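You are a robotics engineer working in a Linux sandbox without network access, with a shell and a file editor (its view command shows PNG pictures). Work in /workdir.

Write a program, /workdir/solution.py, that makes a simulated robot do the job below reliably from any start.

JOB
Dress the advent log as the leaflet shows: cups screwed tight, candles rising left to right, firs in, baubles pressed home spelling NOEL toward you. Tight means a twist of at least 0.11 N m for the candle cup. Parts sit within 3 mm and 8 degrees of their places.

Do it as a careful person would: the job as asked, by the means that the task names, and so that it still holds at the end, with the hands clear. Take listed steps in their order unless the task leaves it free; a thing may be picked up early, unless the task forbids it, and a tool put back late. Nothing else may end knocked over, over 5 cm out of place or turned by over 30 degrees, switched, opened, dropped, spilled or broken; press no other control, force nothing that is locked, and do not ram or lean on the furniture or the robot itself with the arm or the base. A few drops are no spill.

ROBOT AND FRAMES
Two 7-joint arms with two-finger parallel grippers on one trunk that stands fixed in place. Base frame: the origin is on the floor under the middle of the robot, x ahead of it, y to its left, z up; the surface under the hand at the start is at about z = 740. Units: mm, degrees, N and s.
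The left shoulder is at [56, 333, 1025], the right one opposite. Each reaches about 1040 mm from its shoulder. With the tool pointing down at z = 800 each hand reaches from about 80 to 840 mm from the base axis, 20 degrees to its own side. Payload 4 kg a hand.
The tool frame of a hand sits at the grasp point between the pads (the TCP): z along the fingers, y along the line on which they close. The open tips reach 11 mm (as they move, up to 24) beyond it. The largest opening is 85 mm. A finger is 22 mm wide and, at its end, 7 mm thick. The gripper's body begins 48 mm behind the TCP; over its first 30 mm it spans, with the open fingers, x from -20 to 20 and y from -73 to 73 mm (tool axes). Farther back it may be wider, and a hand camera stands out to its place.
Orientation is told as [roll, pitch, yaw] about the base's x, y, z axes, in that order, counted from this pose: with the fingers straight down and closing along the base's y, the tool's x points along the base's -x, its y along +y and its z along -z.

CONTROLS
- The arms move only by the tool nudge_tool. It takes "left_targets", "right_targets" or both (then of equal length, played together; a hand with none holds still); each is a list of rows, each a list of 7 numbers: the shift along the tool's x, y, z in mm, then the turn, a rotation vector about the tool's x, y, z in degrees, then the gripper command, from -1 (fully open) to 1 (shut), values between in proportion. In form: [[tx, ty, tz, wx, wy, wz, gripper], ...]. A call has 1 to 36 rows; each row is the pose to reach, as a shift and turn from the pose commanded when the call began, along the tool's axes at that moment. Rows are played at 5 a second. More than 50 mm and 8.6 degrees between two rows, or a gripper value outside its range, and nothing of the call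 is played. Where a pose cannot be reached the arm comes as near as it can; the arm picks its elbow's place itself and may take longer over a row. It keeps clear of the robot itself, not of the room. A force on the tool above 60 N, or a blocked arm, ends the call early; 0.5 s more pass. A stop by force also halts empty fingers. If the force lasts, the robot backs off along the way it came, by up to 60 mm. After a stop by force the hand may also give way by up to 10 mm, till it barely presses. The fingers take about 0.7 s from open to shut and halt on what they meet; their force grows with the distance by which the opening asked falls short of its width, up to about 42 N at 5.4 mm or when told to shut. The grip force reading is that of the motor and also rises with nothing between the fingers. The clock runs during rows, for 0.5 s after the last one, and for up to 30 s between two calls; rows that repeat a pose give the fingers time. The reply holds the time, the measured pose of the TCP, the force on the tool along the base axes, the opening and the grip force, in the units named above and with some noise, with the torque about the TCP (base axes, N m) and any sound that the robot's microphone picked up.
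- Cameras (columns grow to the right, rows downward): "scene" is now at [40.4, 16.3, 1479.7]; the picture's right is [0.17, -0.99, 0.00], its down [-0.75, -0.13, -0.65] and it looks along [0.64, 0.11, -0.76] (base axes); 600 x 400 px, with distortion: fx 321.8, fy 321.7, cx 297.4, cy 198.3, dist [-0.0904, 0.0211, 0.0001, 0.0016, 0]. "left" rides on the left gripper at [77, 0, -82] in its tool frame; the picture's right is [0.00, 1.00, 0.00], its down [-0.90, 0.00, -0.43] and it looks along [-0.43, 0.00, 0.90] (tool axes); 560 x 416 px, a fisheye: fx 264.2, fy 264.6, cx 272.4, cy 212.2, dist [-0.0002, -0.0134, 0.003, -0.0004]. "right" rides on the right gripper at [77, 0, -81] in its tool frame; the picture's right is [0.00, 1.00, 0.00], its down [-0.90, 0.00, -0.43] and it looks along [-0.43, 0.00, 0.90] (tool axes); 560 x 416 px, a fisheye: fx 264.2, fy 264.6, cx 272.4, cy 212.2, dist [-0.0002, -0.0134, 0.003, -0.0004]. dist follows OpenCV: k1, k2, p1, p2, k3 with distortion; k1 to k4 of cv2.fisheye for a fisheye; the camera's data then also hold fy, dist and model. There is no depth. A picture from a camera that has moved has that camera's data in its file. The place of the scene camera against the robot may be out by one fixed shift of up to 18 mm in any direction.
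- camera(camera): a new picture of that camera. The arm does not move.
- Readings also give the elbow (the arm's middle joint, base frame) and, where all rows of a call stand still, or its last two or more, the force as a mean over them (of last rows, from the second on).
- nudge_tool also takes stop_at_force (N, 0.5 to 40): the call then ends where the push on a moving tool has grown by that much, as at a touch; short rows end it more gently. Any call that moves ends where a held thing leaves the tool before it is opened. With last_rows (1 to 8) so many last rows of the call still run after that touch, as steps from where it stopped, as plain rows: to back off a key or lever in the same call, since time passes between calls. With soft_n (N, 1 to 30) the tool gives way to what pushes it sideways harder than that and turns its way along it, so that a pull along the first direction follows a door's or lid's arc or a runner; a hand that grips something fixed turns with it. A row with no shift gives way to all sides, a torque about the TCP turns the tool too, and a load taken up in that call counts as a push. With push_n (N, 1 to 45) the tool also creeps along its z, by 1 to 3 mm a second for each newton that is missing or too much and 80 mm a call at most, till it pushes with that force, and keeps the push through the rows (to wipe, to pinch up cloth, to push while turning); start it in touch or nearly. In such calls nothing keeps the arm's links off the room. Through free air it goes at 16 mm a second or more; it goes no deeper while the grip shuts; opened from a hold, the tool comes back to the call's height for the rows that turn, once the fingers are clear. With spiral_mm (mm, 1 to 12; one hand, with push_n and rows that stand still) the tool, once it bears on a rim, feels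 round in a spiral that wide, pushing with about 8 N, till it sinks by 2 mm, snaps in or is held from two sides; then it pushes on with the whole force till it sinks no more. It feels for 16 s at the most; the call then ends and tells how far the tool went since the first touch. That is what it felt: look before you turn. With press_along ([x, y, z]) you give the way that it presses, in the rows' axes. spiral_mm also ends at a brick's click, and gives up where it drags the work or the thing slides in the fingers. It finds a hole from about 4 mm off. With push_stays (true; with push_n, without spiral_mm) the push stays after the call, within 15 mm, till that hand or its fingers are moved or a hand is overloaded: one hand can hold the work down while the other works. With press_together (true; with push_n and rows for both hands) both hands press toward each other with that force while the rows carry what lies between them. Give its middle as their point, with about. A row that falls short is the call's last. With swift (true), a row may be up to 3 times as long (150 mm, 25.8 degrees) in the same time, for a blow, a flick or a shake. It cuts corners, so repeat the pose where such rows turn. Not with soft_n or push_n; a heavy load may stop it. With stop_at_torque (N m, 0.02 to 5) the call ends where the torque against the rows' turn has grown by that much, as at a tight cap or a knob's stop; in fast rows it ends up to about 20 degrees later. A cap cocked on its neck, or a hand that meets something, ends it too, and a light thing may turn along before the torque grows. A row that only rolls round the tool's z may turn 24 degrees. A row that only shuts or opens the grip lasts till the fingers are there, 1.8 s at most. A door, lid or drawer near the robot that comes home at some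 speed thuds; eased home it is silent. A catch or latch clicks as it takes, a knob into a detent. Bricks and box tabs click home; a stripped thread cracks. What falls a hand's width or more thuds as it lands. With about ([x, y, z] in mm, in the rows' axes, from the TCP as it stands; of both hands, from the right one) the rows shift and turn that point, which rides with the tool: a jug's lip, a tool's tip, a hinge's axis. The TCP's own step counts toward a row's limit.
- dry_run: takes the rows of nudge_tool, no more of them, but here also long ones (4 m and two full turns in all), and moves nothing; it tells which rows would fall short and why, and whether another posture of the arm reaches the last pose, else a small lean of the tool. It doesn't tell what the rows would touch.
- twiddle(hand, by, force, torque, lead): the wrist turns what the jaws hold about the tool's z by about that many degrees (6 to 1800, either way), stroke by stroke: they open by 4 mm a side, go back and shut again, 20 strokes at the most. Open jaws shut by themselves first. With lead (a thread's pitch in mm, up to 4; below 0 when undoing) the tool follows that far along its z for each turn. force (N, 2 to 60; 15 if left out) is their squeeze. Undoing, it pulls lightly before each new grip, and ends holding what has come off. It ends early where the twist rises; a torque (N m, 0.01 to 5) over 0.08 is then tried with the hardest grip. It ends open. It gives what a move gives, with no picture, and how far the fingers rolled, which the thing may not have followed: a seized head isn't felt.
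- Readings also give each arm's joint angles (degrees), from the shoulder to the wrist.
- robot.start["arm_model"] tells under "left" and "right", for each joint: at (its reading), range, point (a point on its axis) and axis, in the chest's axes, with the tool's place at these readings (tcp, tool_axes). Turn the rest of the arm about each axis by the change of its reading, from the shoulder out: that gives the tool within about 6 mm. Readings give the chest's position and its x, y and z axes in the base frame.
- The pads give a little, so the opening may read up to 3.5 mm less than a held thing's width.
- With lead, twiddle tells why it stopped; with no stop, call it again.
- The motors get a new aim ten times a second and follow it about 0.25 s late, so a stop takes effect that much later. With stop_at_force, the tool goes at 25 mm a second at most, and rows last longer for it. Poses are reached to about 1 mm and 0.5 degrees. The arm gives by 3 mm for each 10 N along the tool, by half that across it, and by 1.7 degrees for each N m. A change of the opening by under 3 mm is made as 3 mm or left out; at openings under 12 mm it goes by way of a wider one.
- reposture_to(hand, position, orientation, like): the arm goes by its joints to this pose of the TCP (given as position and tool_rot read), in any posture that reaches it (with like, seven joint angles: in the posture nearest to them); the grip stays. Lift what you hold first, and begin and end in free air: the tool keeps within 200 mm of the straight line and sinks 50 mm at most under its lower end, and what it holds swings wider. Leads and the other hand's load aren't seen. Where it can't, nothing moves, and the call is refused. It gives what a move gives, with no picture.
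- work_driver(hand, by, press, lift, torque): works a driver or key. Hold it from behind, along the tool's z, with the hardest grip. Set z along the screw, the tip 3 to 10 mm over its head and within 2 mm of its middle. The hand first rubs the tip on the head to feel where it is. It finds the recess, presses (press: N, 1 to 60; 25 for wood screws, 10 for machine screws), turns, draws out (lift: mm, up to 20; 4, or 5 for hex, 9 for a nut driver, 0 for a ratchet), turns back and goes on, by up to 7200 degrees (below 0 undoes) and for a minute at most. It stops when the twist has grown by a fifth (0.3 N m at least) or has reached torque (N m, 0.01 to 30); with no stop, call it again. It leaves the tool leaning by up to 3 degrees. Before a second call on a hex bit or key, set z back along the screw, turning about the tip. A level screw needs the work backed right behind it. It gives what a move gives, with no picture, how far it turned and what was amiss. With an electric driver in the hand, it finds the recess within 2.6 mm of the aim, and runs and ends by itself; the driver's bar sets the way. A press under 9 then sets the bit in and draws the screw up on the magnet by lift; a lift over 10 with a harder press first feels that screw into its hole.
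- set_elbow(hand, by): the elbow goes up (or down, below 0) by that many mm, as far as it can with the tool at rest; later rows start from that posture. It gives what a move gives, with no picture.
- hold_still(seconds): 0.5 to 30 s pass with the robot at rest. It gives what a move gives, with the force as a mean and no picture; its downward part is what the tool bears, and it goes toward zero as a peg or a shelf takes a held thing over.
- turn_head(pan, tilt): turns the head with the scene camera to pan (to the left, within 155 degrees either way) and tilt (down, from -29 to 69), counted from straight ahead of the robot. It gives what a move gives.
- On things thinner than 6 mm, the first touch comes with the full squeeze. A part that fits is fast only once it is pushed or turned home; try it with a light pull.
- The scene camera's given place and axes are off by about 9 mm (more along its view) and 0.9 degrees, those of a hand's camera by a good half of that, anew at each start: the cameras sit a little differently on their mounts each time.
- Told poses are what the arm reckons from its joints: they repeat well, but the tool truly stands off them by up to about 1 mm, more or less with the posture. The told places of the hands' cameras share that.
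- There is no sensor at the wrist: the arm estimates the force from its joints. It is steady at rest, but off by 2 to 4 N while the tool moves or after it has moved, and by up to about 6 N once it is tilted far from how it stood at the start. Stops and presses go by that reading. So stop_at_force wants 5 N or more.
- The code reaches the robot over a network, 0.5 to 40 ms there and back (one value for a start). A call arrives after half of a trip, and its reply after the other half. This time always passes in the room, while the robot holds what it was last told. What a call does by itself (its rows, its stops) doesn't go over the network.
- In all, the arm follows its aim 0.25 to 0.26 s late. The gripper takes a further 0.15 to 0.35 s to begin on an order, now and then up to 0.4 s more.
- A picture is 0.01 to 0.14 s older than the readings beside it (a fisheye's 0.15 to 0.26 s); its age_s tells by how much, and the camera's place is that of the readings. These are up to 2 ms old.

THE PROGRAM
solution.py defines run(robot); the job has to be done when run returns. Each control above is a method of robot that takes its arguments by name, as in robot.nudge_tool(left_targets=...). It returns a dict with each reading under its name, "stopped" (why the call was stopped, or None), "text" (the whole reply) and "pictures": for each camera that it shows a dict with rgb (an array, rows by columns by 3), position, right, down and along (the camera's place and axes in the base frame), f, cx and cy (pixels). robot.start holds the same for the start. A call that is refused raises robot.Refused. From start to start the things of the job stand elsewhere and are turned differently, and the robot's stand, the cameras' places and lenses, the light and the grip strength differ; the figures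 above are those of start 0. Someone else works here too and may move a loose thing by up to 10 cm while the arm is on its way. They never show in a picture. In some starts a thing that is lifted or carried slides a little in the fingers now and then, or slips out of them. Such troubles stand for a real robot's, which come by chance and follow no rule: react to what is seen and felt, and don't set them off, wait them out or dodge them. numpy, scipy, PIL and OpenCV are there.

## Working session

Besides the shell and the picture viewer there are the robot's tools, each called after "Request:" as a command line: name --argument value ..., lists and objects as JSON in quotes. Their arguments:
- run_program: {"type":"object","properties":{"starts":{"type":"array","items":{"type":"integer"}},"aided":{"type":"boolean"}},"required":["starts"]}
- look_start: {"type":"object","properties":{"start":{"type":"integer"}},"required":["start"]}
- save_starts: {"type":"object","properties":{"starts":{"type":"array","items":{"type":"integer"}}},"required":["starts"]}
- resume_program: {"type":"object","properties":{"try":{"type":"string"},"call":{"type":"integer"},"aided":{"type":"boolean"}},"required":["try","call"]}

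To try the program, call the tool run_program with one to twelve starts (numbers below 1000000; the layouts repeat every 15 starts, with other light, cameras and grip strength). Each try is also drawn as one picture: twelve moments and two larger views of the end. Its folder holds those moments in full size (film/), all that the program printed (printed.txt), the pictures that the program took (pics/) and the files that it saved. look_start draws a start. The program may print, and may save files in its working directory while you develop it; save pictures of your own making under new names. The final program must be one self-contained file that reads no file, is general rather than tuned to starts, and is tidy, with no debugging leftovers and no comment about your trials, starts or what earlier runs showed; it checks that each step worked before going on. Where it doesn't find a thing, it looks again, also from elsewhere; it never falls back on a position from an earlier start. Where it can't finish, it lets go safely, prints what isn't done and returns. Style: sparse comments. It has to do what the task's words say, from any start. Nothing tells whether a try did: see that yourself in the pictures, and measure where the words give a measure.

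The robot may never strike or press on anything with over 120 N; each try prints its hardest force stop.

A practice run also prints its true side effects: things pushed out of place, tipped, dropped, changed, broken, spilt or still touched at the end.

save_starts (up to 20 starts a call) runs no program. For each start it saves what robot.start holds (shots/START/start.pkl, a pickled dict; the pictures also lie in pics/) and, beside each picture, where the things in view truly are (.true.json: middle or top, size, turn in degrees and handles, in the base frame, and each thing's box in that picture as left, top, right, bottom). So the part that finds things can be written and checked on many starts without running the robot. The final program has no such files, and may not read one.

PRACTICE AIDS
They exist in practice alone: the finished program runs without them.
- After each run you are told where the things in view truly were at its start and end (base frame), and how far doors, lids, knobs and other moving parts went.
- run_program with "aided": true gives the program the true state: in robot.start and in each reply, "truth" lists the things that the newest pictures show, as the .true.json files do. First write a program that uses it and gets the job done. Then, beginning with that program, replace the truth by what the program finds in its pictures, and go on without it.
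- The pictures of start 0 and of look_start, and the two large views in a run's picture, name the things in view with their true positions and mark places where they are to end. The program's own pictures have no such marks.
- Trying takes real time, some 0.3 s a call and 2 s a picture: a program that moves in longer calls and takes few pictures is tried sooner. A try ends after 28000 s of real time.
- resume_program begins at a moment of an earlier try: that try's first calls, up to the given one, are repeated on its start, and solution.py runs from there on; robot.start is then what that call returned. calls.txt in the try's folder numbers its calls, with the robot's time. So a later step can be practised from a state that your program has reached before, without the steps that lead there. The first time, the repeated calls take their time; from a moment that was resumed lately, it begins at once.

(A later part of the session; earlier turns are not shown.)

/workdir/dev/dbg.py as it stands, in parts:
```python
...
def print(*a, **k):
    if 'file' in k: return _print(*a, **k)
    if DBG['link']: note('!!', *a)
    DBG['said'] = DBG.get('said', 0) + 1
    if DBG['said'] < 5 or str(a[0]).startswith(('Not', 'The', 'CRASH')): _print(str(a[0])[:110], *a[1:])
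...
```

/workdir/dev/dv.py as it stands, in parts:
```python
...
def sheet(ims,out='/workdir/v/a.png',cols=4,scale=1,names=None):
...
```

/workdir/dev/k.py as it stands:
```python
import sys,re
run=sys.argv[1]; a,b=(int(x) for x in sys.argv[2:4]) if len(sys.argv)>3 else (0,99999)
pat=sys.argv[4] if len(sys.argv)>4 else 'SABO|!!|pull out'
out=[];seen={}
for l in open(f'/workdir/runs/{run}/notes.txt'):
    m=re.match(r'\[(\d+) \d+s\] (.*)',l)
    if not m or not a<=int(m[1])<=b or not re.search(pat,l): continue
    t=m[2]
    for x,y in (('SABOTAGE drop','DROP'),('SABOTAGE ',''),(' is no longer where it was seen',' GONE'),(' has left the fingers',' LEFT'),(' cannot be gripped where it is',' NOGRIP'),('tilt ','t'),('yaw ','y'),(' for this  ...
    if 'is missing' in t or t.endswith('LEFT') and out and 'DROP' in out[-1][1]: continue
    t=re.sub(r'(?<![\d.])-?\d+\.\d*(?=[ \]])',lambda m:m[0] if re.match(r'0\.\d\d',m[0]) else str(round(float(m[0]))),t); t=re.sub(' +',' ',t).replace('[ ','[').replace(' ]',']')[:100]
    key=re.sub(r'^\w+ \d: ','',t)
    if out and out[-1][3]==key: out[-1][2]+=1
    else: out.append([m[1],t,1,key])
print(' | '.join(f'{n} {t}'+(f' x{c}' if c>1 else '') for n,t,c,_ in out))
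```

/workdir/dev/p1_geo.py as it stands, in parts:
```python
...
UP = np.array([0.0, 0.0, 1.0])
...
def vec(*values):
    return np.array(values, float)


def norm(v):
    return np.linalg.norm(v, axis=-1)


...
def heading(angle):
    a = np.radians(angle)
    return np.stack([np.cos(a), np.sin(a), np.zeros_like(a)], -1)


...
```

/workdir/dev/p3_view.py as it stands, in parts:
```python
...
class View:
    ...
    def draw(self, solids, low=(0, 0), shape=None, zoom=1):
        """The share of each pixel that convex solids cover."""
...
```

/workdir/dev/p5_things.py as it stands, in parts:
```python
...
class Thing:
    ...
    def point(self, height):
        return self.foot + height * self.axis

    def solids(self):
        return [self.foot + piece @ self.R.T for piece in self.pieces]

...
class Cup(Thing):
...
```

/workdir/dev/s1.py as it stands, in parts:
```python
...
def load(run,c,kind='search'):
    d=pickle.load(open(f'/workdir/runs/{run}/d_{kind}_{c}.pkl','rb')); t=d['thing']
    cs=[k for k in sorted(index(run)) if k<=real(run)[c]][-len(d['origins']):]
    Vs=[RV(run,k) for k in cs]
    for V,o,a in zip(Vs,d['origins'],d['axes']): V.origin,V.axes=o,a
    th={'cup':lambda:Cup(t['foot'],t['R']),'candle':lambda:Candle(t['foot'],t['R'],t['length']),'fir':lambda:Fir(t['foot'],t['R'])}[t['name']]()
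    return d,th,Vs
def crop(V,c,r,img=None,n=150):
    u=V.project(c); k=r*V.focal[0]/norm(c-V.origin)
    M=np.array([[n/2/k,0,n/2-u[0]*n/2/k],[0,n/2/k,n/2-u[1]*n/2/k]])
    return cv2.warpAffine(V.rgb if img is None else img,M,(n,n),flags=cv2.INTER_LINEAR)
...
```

View /workdir/v/a.png

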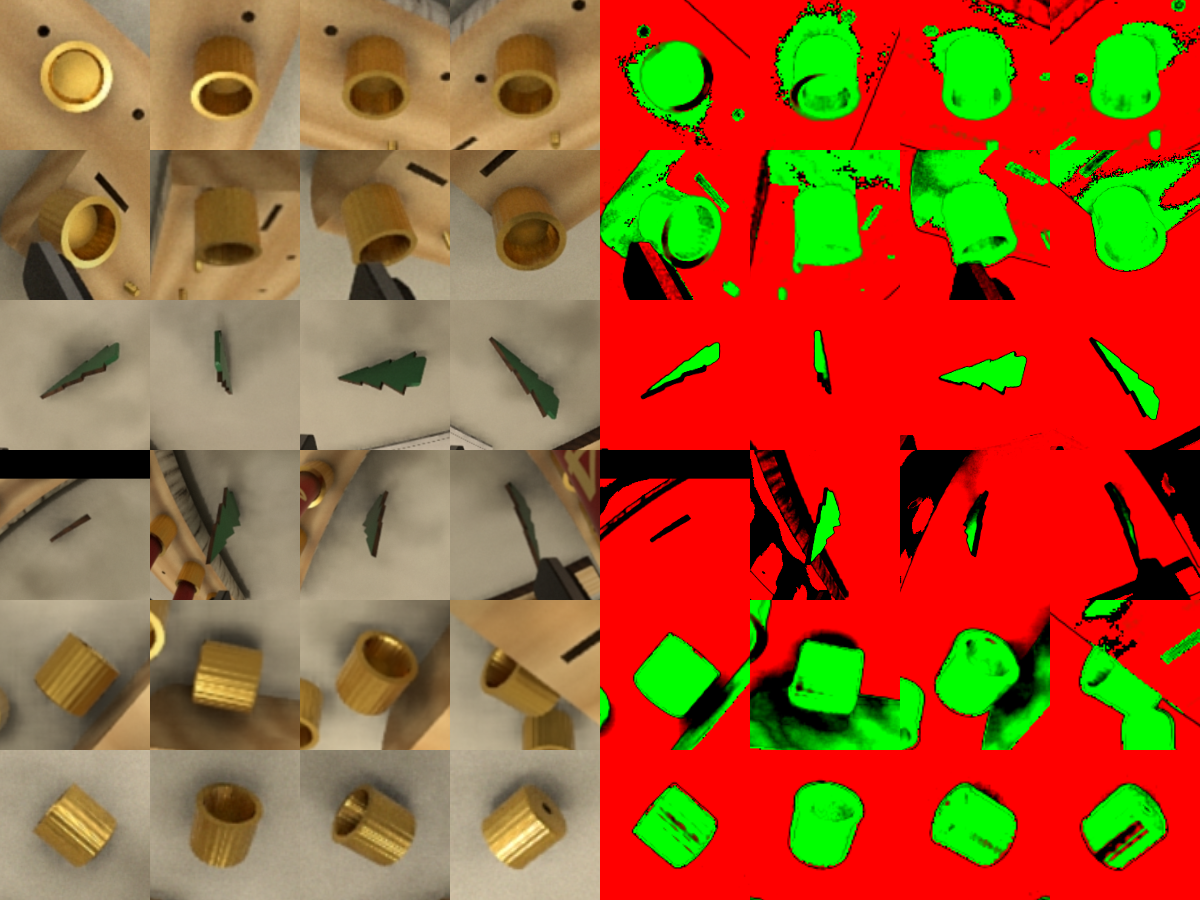

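```bash
cd /workdir/dev && P='search|hollow|not found|laid|take|!!|poke \(0, [05]\)|survey'; python3 k.py 020_start53 158 520 "$P" | cut -c1-1900; echo; python3 k.py 020_start47 1395 1565 "$P|twiddle" | cut -c1-1700; echo; python3 k.py 020_start55 1000 1066 "poke|hold1|take" | cut -c1-700; echo;  python3 k.py 020_start55 150 345 "not found|search|take|!!" | cut -c1-1100
```

```text
161 cup 1: cup LEFT | 169 survey [489 10 -90] err [-1 1 0] can92* can62* can77* can107* fir* fir* N* O E* L cup cup cup cup | 184 search cup False [509 85 799] err [-1 1 0] t176/0 y-138/-89 m 0.78 c 0.95 | 194 search cup False [532 182 739] err [22 98 -60] t98/0 y164/-89 m 0.20 c 0.20 | 205 search cup True [509 83 798] err [-1 -1 -1] t11/0 y30/-89 m 0.82 c 0.92 | 205 not found cup [509 81 802] err [-1 -3 3] t11/0 y30/-89 m 0.80 c 0.81 r 0.00 | 207 not found cup [507 84 802] err [-3 0 3] t169/0 y-150/-89 m 0.79 c 0.91 r 0.00 | 207 cup 1: cup GONE | 215 survey [489 10 -90] err [-1 1 0] can92* can62* can77* can107* fir* fir* N* O E* L cup cup cup cup | 230 search cup False [509 85 799] err [-1 1 0] t175/0 y3/-89 m 0.79 c 0.96 | 240 search cup False [498 174 739] err [-12 90 -60] t116/0 y-143/-89 m 0.22 c 0.22 | 251 search cup True [508 83 799] err [-2 -1 0] t176/0 y-48/-89 m 0.81 c 0.92 | 251 hollow True err [0 -2 0] t0/0 y132/-89 | 253 not found cup [508 84 799] err [-2 0 0] t0/0 y132/-89 m 0.79 c 0.93 r 0.00 | 253 cup 1: cup GONE | 260 survey [489 10 -90] err [-1 1 0] can92* can62* can77* can107* fir* fir* N* O E* L cup cup cup cup | 276 search cup False [509 85 798] err [-1 1 -1] t4/0 y-56/-89 m 0.79 c 0.96 | 286 search cup False [496 172 743] err [-14 88 -56] t72/0 y74/-89 m 0.22 c 0.22 | 297 search cup False [570 42 700] err [60 -42 -99] t162/0 y-6/-89 m 0.24 c 0.30 | 309 search cup True [472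 -245 754] err [0 1 0] t179/0 y129/-178 m 0.97 c 0.91 | 309 hollow True err [0 2 0] t0/0 y-50/-178 | 312 take cup [472 -245 768] -30 err [0 1 0] t0/0 y-50/-178 m 0.97 | 320 poke (0, 0) 25 [490 9 -90] err [0 0 0] | 323 poke (0, 5) 20  | 329 poke (0, 0) 8 [490 9 -90] err [0 0 0] | 409 cup 1: cup does not go in | 414 laid [351 -311 746] err [0 0 -8] t0/0 y-50/-178 | 420 survey [490 9 -90] err [0 0 0] can92* can62* can77* can107* fir* fir* N* O E* L cup cup cup cup cup | 430 search 

1403 survey [481 26 -89] err [0 0 0] can107* cup | 1406 not found cup [541 -209 754] err [30 -67 -45] t0/0 y-90/-106 m 0.00 c 0.00 r 0.00 | 1406 cup 4: cup GONE | 1412 survey [481 26 -89] err [0 0 0] can107* cup | 1422 search cup False [511 -146 797] err [0 -4 -2] t167/0 y-101/-106 m 0.75 c 0.73 | 1433 search cup False [512 -140 799] err [1 2 0] t73/0 y-55/-106 m 0.75 c 0.83 | 1444 search cup True [512 -141 799] err [1 1 0] t4/0 y-96/-106 m 0.81 c 0.81 | 1444 not found cup [510 -135 799] err [-1 7 0] t0/0 y-96/-106 m 0.72 c 0.72 r 0.00 | 1447 take cup [522 -143 813] 170 err [1 1 0] t180/0 y84/-106 m 0.80 | 1457 laid [428 -320 756] err [4 1 1] t90/84 y90/179 | 1467 search cup True [424 -320 755] err [0 1 0] t83/84 y34/179 m 0.93 c 0.84 | 1469 hollow True err [0 1 0] t90/84 y32/179 | 1473 take cup [424 -306 765] 91 err [0 1 0] t90/84 y32/179 m 0.92 | 1486 poke (0, 0) 1 [481 26 -89] err [1 0 0] | 1489  twiddle [511 -72 816] fingers rolled: 3.0|strokes: 2|stopped: twist at wrist rose to torque asked f | 1490  twiddle [511 -72 816] fingers rolled: -16.0|strokes: 2|stopped: twist at wrist rose to torque asked | 1491  twiddle [508 -71 814] fingers rolled: 19.0|strokes: 2|stopped: twist at wrist rose to torque asked  | 1492  twiddle [519 -67 816] fingers rolled: -79.0|strokes: 3 | 1493  twiddle [518 -67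 817] fingers rolled: 12.0|strokes: 2|stopped: twist at wrist rose to torque asked  | 1494  twiddle [519 -66 818] fingers rolled: -2.0|strokes: 2|stopped: twist at wrist rose to torque asked  | 1495  twiddle [518 -67 816] fingers rolled: 12.0|strokes: 2|stopped: twist at wrist rose to torque asked  | 1496  twiddle [520 -61 819] fingers rolled: -72.0|strokes: 3 | 1497  twiddle [520 

1001 poke (0, 0) 14 [664 215 -90] err [-1 0 0] | 1006 poke (0, 5) 14  | 1009 poke (0, 0) 14 [664 215 -90] err [-1 0 0] | 1013 poke (1.5, 0) 14  | 1016 poke (-1.5, 0) 14  | 1020 poke (0, 1.2) 14  | 1025 poke (0, -1.2) 14  | 1030 poke (3, 0) 14  | 1035 poke (-3, 0) 14  | 1038 poke (0, 2.4) 14  | 1043 poke (0, -2.4) 14  | 1046 poke (1.8, 1.4) 14  | 1050 poke (1.8, -1.4) 14  | 1055 poke (-1.8, 1.4) 14  | 1060 poke (-1.8, -1.4) 14  | 1063 poke (4.5, 0) 13  | 1066 poke (-4.5, 0) 14 

167 not found cup [424 -344 754] err [-51 -63 0] t0/0 y-90/-107 m 0.00 c 0.00 r 0.00 | 167 cup 1: cup GONE | 183 search cup True [474 -282 758] err [-1 -1 4] t11/0 y-154/-107 m 0.83 c 0.73 | 186 take cup [474 -279 770] -90 err [0 0 3] t11/0 y-154/-107 m 0.82 | 227 take cup [531 -368 768] -30 err [0 0 0] t0/0 y-90/-160 m 0.97 | 232 cup 2: right arm was stopped: stopped in row 9 (right hand): held thing left tool; commanded pose is | 249 search cup False [520 -203 797] err [0 -1 -2] t10/0 y-119/-159 m 0.78 c 0.89 | 260 search cup False [523 -200 788] err [3 2 -10] t151/0 y146/-159 m 0.74 c 0.92 | 271 search cup False [535 -227 740] err [15 -25 -59] t86/0 y25/-159 m 0.46 c 0.57 | 283 search cup True [675 -295 755] err [0 1 1] t2/0 y-56/74 m 0.94 c 0.84 | 286 take cup [675 -295 768] -30 err [0 1 0] t0/0 y-56/74 m 0.95 | 309 not found cup [554 -260 754] err [34 -58 -45] t0/0 y-90/-159 m 0.17 c 0.16 r 0.00 | 309 cup 3: cup GONE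 | 327 search cup False [587 -223 418] err [-37 159 -336] t88/0 y159/-93 m 0.12 c 0.13 | 337 search cup False [520 -202 798] err [0 0 -1] t166/0 y110/-159 m 0.77 c 0
```

```bash
cd /workdir/dev && cat > s2.py <<'E'
from s1 import *
def allcases(kind,name,pat='020',lim=3):
    seen={}
    for f in sorted(glob.glob(f'/workdir/runs/{pat}*/d_{kind}_*.pkl'),key=lambda f:(f.split('/')[-2],int(f.split('_')[-1][:-4]))):
        run=f.split('/')[-2]; c=int(f.split('_')[-1][:-4]); d=pickle.load(open(f,'rb')); t=d['truth']
        if d['thing']['name']!=name or not t: continue
        at=d['centre'] if 'centre' in d else d['thing']['foot']
        if norm(vec(*t['centre'])-at)>45: continue
        k=(run,*np.round(vec(*t['centre'])/8)); seen[k]=seen.get(k,0)+1
        if seen[k]<=lim: yield (run,c,*load(run,c,kind))
if __name__=='__main__':
    ims=[];names=[]
    for run,c,d,th,Vs in allcases('hollow','cup',lim=2):
        V=Vs[0]; im=np.clip(np.exp(V.logs)*190,0,255).astype(np.uint8)
        rings = th.point(th.length) + (heading(np.arange(0.0, 360.0, 10.0)) @ th.R.T)[:, None] * vec(9.6, 13)[:, None]
        inside, rim = V.at(V.light, rings).T
        ims.append(crop(V,th.middle,26,im,120)); names.append('%s:%d %.2f'%(run[-2:],c,np.median(abs(rim-inside))))
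    sheet(ims,cols=10,names=names)
E
python3 s2.py
```

```text
(no output)
```

View /workdir/v/a.png

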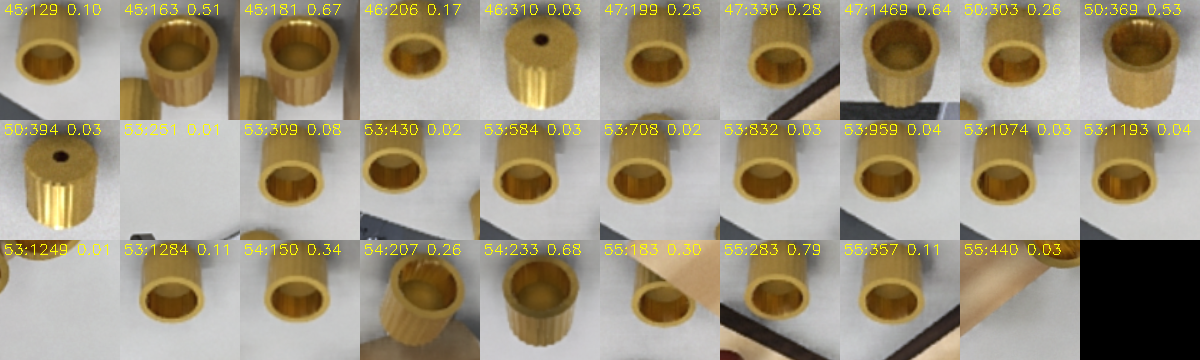

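```bash
cd /workdir/dev && sed -n '/^class View/,/def project/p' p3_view.py; cat > /tmp/t.py <<'E'
from s2 import *
ims=[]
for run,c,d,th,Vs in allcases('search','cup',lim=1):
    t=d['truth']
    if t['centre'][2]<790 or t['tilt']>3: continue
    th=Cup(vec(*t['centre'])-14*UP); I=[];O=[]
    for V in Vs:
        m=V.draw(th.solids(),np.zeros(2,int),V.light.shape,4)
        inner=cv2.erode(m,np.ones((7,7)))>0.9; outer=(cv2.dilate(m,np.ones((31,31)))>0.9)&(cv2.dilate(m,np.ones((7,7)))<0.1)&(V.warm>0.06)
        F=np.dstack([V.warm,V.yellow,V.light]); I.append(F[inner]); O.append(F[outer])
    I=np.vstack(I);O=np.vstack(O)
    np.set_printoptions(precision=2,suppress=True)
    print(run[-2:],c,'cup y',np.percentile(I[:,1],[2,10,50]),'wood y',np.percentile(O[:,1],[10,50,90,98]),'cup w',np.percentile(I[:,0],[10,90]),'wood w',np.percentile(O[:,0],[10,90]))
    ims+=[crop(V,th.middle,36,np.clip((V.yellow-1.3*V.warm)*500,0,255).astype(np.uint8),120) for V in Vs]+[crop(V,th.middle,36,np.clip(V.yellow*255,0,255).astype(np.uint8),120) for V in Vs]
sheet(ims,cols=8)
E
PYTHONPATH=.:$PYTHONPATH python3 /tmp/t.py
```

```text
class View:
    """A picture with its camera; colours are taken relative to the bare table's."""

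    def __init__(self, picture, mount=(0, 0, 0, 0, 0, 0)):
        self.picture = picture
        self.told = np.array([picture['right'], picture['down'], picture['along']], float)
        self.focal = vec(picture['f'], picture['fy'])
        self.middle = vec(picture['cx'], picture['cy'])
        self.remount(mount)
        rgb = np.asarray(picture['rgb'], np.float32) + 6
        self.size = rgb.shape[1::-1]
        self.pixels = np.dstack(np.meshgrid(*map(np.arange, self.size))).astype(float)
        spots, colours = self.on_level(self.pixels[::4, ::4], TABLE), rgb[::4, ::4]
        bare = (spots[..., 0] > 300) & (spots[..., 0] < 850) & (abs(spots[..., 1] - 100) < 550)
        bare &= (colours.min(-1) > 70) & (colours[..., 0] < 1.6 * colours[..., 2])
        self.white = np.median(colours[bare], 0) if bare.sum() > 200 else vec(180, 166, 140)
        self.logs = np.log(rgb / self.white).astype(np.float32)
        smooth = cv2.GaussianBlur(self.logs, (0, 0), 0.7)
        self.light = self.logs.mean(-1)
        self.warm = smooth[..., 0] - smooth[..., 1]
        self.yellow = smooth[..., 1] - smooth[..., 2]
        self.tints = {}

    def remount(self, mount):
        """Corrects the told place of the camera by a shift and a turn in its own axes."""
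        self.origin = self.picture['position'] + np.asarray(mount[:3], float) @ self.told
        self.axes = turn(mount[3:]).T @ self.told

    def project(self, points):
45 1130 cup y [0.5  0.67 1.07] wood y [0.22 0.24 0.29 0.33] cup w [0.21 0.5 ] wood w [0.13 0.21]
45 1160 cup y [0.47 0.66 1.04] wood y [0.21 0.24 0.3  0.92] cup w [0.2 0.5] wood w [0.12 0.2 ]
47 188 cup y [0.38 0.54 0.91] wood y [0.21 0.26 0.43 0.81] cup w [0.11 0.5 ] wood w [0.12 0.22]
47 1520 cup y [0.46 0.67 1.06] wood y [0.21 0.26 0.32 1.14] cup w [0.18 0.5 ] wood w [0.13 0.23]
50 281 cup y [0.49 0.59 0.93] wood y [0.22 0.26 0.31 0.34] cup w [0.13 0.51] wood w [0.13 0.21]
50 357 cup y [0.56 0.64 1.  ] wood y [0.22 0.26 0.31 0.36] cup w [0.16 0.5 ] wood w [0.13 0.2 ]
50 890 cup y [0.56 0.63 0.98] wood y [0.22 0.26 0.31 0.41] cup w [0.15 0.49] wood w [0.13 0.2 ]
50 3710 cup y [0.56 0.64 0.93] wood y [0.22 0.26 0.31 0.35] cup w [0.16 0.49] wood w [0.13 0.21]
53 184 cup y [0.51 0.67 1.02] wood y [0.22 0.25 0.3  0.42] cup w [0.19 0.48] wood w [0.13 0.19]
53 1249 cup y [0.41 0.59 1.  ] wood y [0.19 0.24 0.81 1.35] cup w [0.17 0.5 ] wood w [0.13 0.32]
55 249 cup y [0.52 0.63 1.03] wood y [0.2  0.24 0.3  0.49] cup w [0.16 0.51] wood w [0.13 0.2 ]
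```

View /workdir/v/a.png

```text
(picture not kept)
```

```bash
cd /workdir/dev && sed -n '/^class Board/,/def snap/p' p4_boards.py | grep -n "def \|^class" ; sed -n '/def solids/,/^$/p' p4_boards.py; sed -n '/def clearance/,/^$/p' p4_boards.py; sed -n '/def draw/,/^$/p;/def without/,/^$/p' p3_view.py; grep -n "def search" -A4 p5_things.py; grep -c "def pull_out" p8_job.py; grep -n "def rake" p8_job.py
```

```text
1:class Board:
5:    def __init__(self, x, y, yaw):
9:    def yaw(self):
12:    def place(self, local, z=None):
17:    def clearance(self, points):
23:    def solids(self):
29:    def find(cls, views, others=(), near=None, within=130.0):
53:    def orient(self, views):
57:    def pairs(self, view, within):
65:    def snap(self, views, within=14.0, spot=None):
    def solids(self):
        corners = np.array([(-1, -1), (1, -1), (1, 1), (-1, 1)]) * self.size / 2
        cuts = [corners * (0.25, 1) + (share * self.size[0], 0) for share in (-0.375, -0.125, 0.125, 0.375)]
        return [np.vstack([self.place(cut), self.place(cut, TABLE)]) for cut in cuts]

    def clearance(self, points):
        offset = np.asarray(points)[..., :2] - self.pose[:2]
        local = np.stack([offset @ heading(self.yaw)[:2], offset @ heading(self.yaw + 90)[:2]], -1)
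        beyond = abs(local) - np.array(self.size) / 2
        return norm(np.maximum(beyond, 0)) + np.minimum(beyond.max(-1), 0)

    def draw(self, solids, low=(0, 0), shape=None, zoom=1):
        """The share of each pixel that convex solids cover."""
        shape = shape or self.size[::-1]
        canvas = np.zeros(np.multiply(shape, zoom), np.uint8)
        for solid in solids:
            corners = ((self.project(solid) - low + 0.5) * zoom - 0.5) * 16
            cv2.fillConvexPoly(canvas, cv2.convexHull(np.round(corners).astype(np.int32)), 255, cv2.LINE_8, 4)
        return cv2.resize(canvas, shape[::-1], interpolation=cv2.INTER_AREA).astype(np.float32) / 255

    def without(self, solids, margin=5):
        return 1 - cv2.dilate(self.draw(solids), np.ones((margin, margin)))

182:    def search(self, views, centre, hidden):
183-        """Finds how the part lies around a point; False if it is not there."""
184-        def refined(guess):
185-            return guess.fit(views, (10, 10, 10), (15, 15, 15), pivot=guess.middle, hidden=hidden, blurs=(5, 2.5, 1.2))
186-
1
```

```bash
cd /workdir/dev && P='search|not found|laid|take|!!'; python3 k.py 020_start49 333 380 "$P" | cut -c1-420;  python3 k.py 020_start49 440 620 "$P" | cut -c1-900; python3 k.py 020_start47 1005 1050 "$P" | cut -c1-400; python3 k.py 020_start53 1935 1960 "$P" | cut -c1-400; python3 s1.py $(ls ../runs/020_start49/d_search_3[45]* | head -1 | sed 's/.*_\([0-9]*\).pkl/49:\1/') $(ls ../runs/020_start47/d_search_10[12]* | head -1 | sed 's/.*_\([0-9]*\).pkl/47:\1/')
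```

```text
338 fir 2: fir LEFT | 357 search fir True [615 83 752] err [1 1 -2] t106/106 y-84/96 m 0.96 c 0.69 | 360 fir 2: fir NOGRIP | 372 search fir False [623 77 744] err [9 -5 -10] t122/106 y-97/96 m 0.73 c 0.65 | 377 take fir [747 176 820] -90 err [0 1 0] t0/0 y-90/-90 m 0.98
453 search fir False [664 410 750] err [50 328 -4] t85/106 y-60/96 m 0.55 c 0.62 | 463 search fir False [664 409 748] err [50 327 -6] t89/106 y-86/96 m 0.52 c 0.60 | 480 search fir True [615 83 753] err [1 1 -1] t107/106 y-84/96 m 0.95 c 0.67 | 483 fir 1: fir NOGRIP | 494 search fir False [664 409 748] err [50 327 -6] t88/106 y-87/96 m 0.52 c 0.60 | 505 search fir False [665 409 747] err [51 327 -7] t91/106 y-97/96 m 0.53 c 0.60 | 515 search fir False [665 409 749] err [51 327 -5] t87/106 y-66/96 m 0.52 c 0.59 | 525 search fir False [665 472 746] err [51 390 -8] t93/106 y-70/96 m 0.52 c 0.59 | 537 search fir False [665 464 750] err [51 382 -4] t85/106 y-48/96 m 0.52 c 0.59 | 549 search fir False [664 410 750] err [50 328 -4] t86/106 y-50/96 m 0.55 c 0.62 | 565 search fir True [618 80 749] err [4 -2 -5] t115/106 y91/96 m 0.82 c 0.64 | 568 fir 1: fir NOGRIP | 579 search fir False [665 409 
1009 fir 1: fir LEFT | 1026 search fir True [753 235 751] err [0 0 0] t101/102 y179/-113 m 0.97 c 0.85 | 1030 fir 1: fir NOGRIP | 1041 search fir True [753 235 751] err [0 0 0] t102/102 y180/-113 m 0.98 c 0.86 | 1045 fir 1: fir NOGRIP
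1935 take bauble L [614 337 797] 0 err [-2 0 0] t0/0 y-90/-90 m 0.96 | 1958 cup 2: cup NOGRIP x2
```

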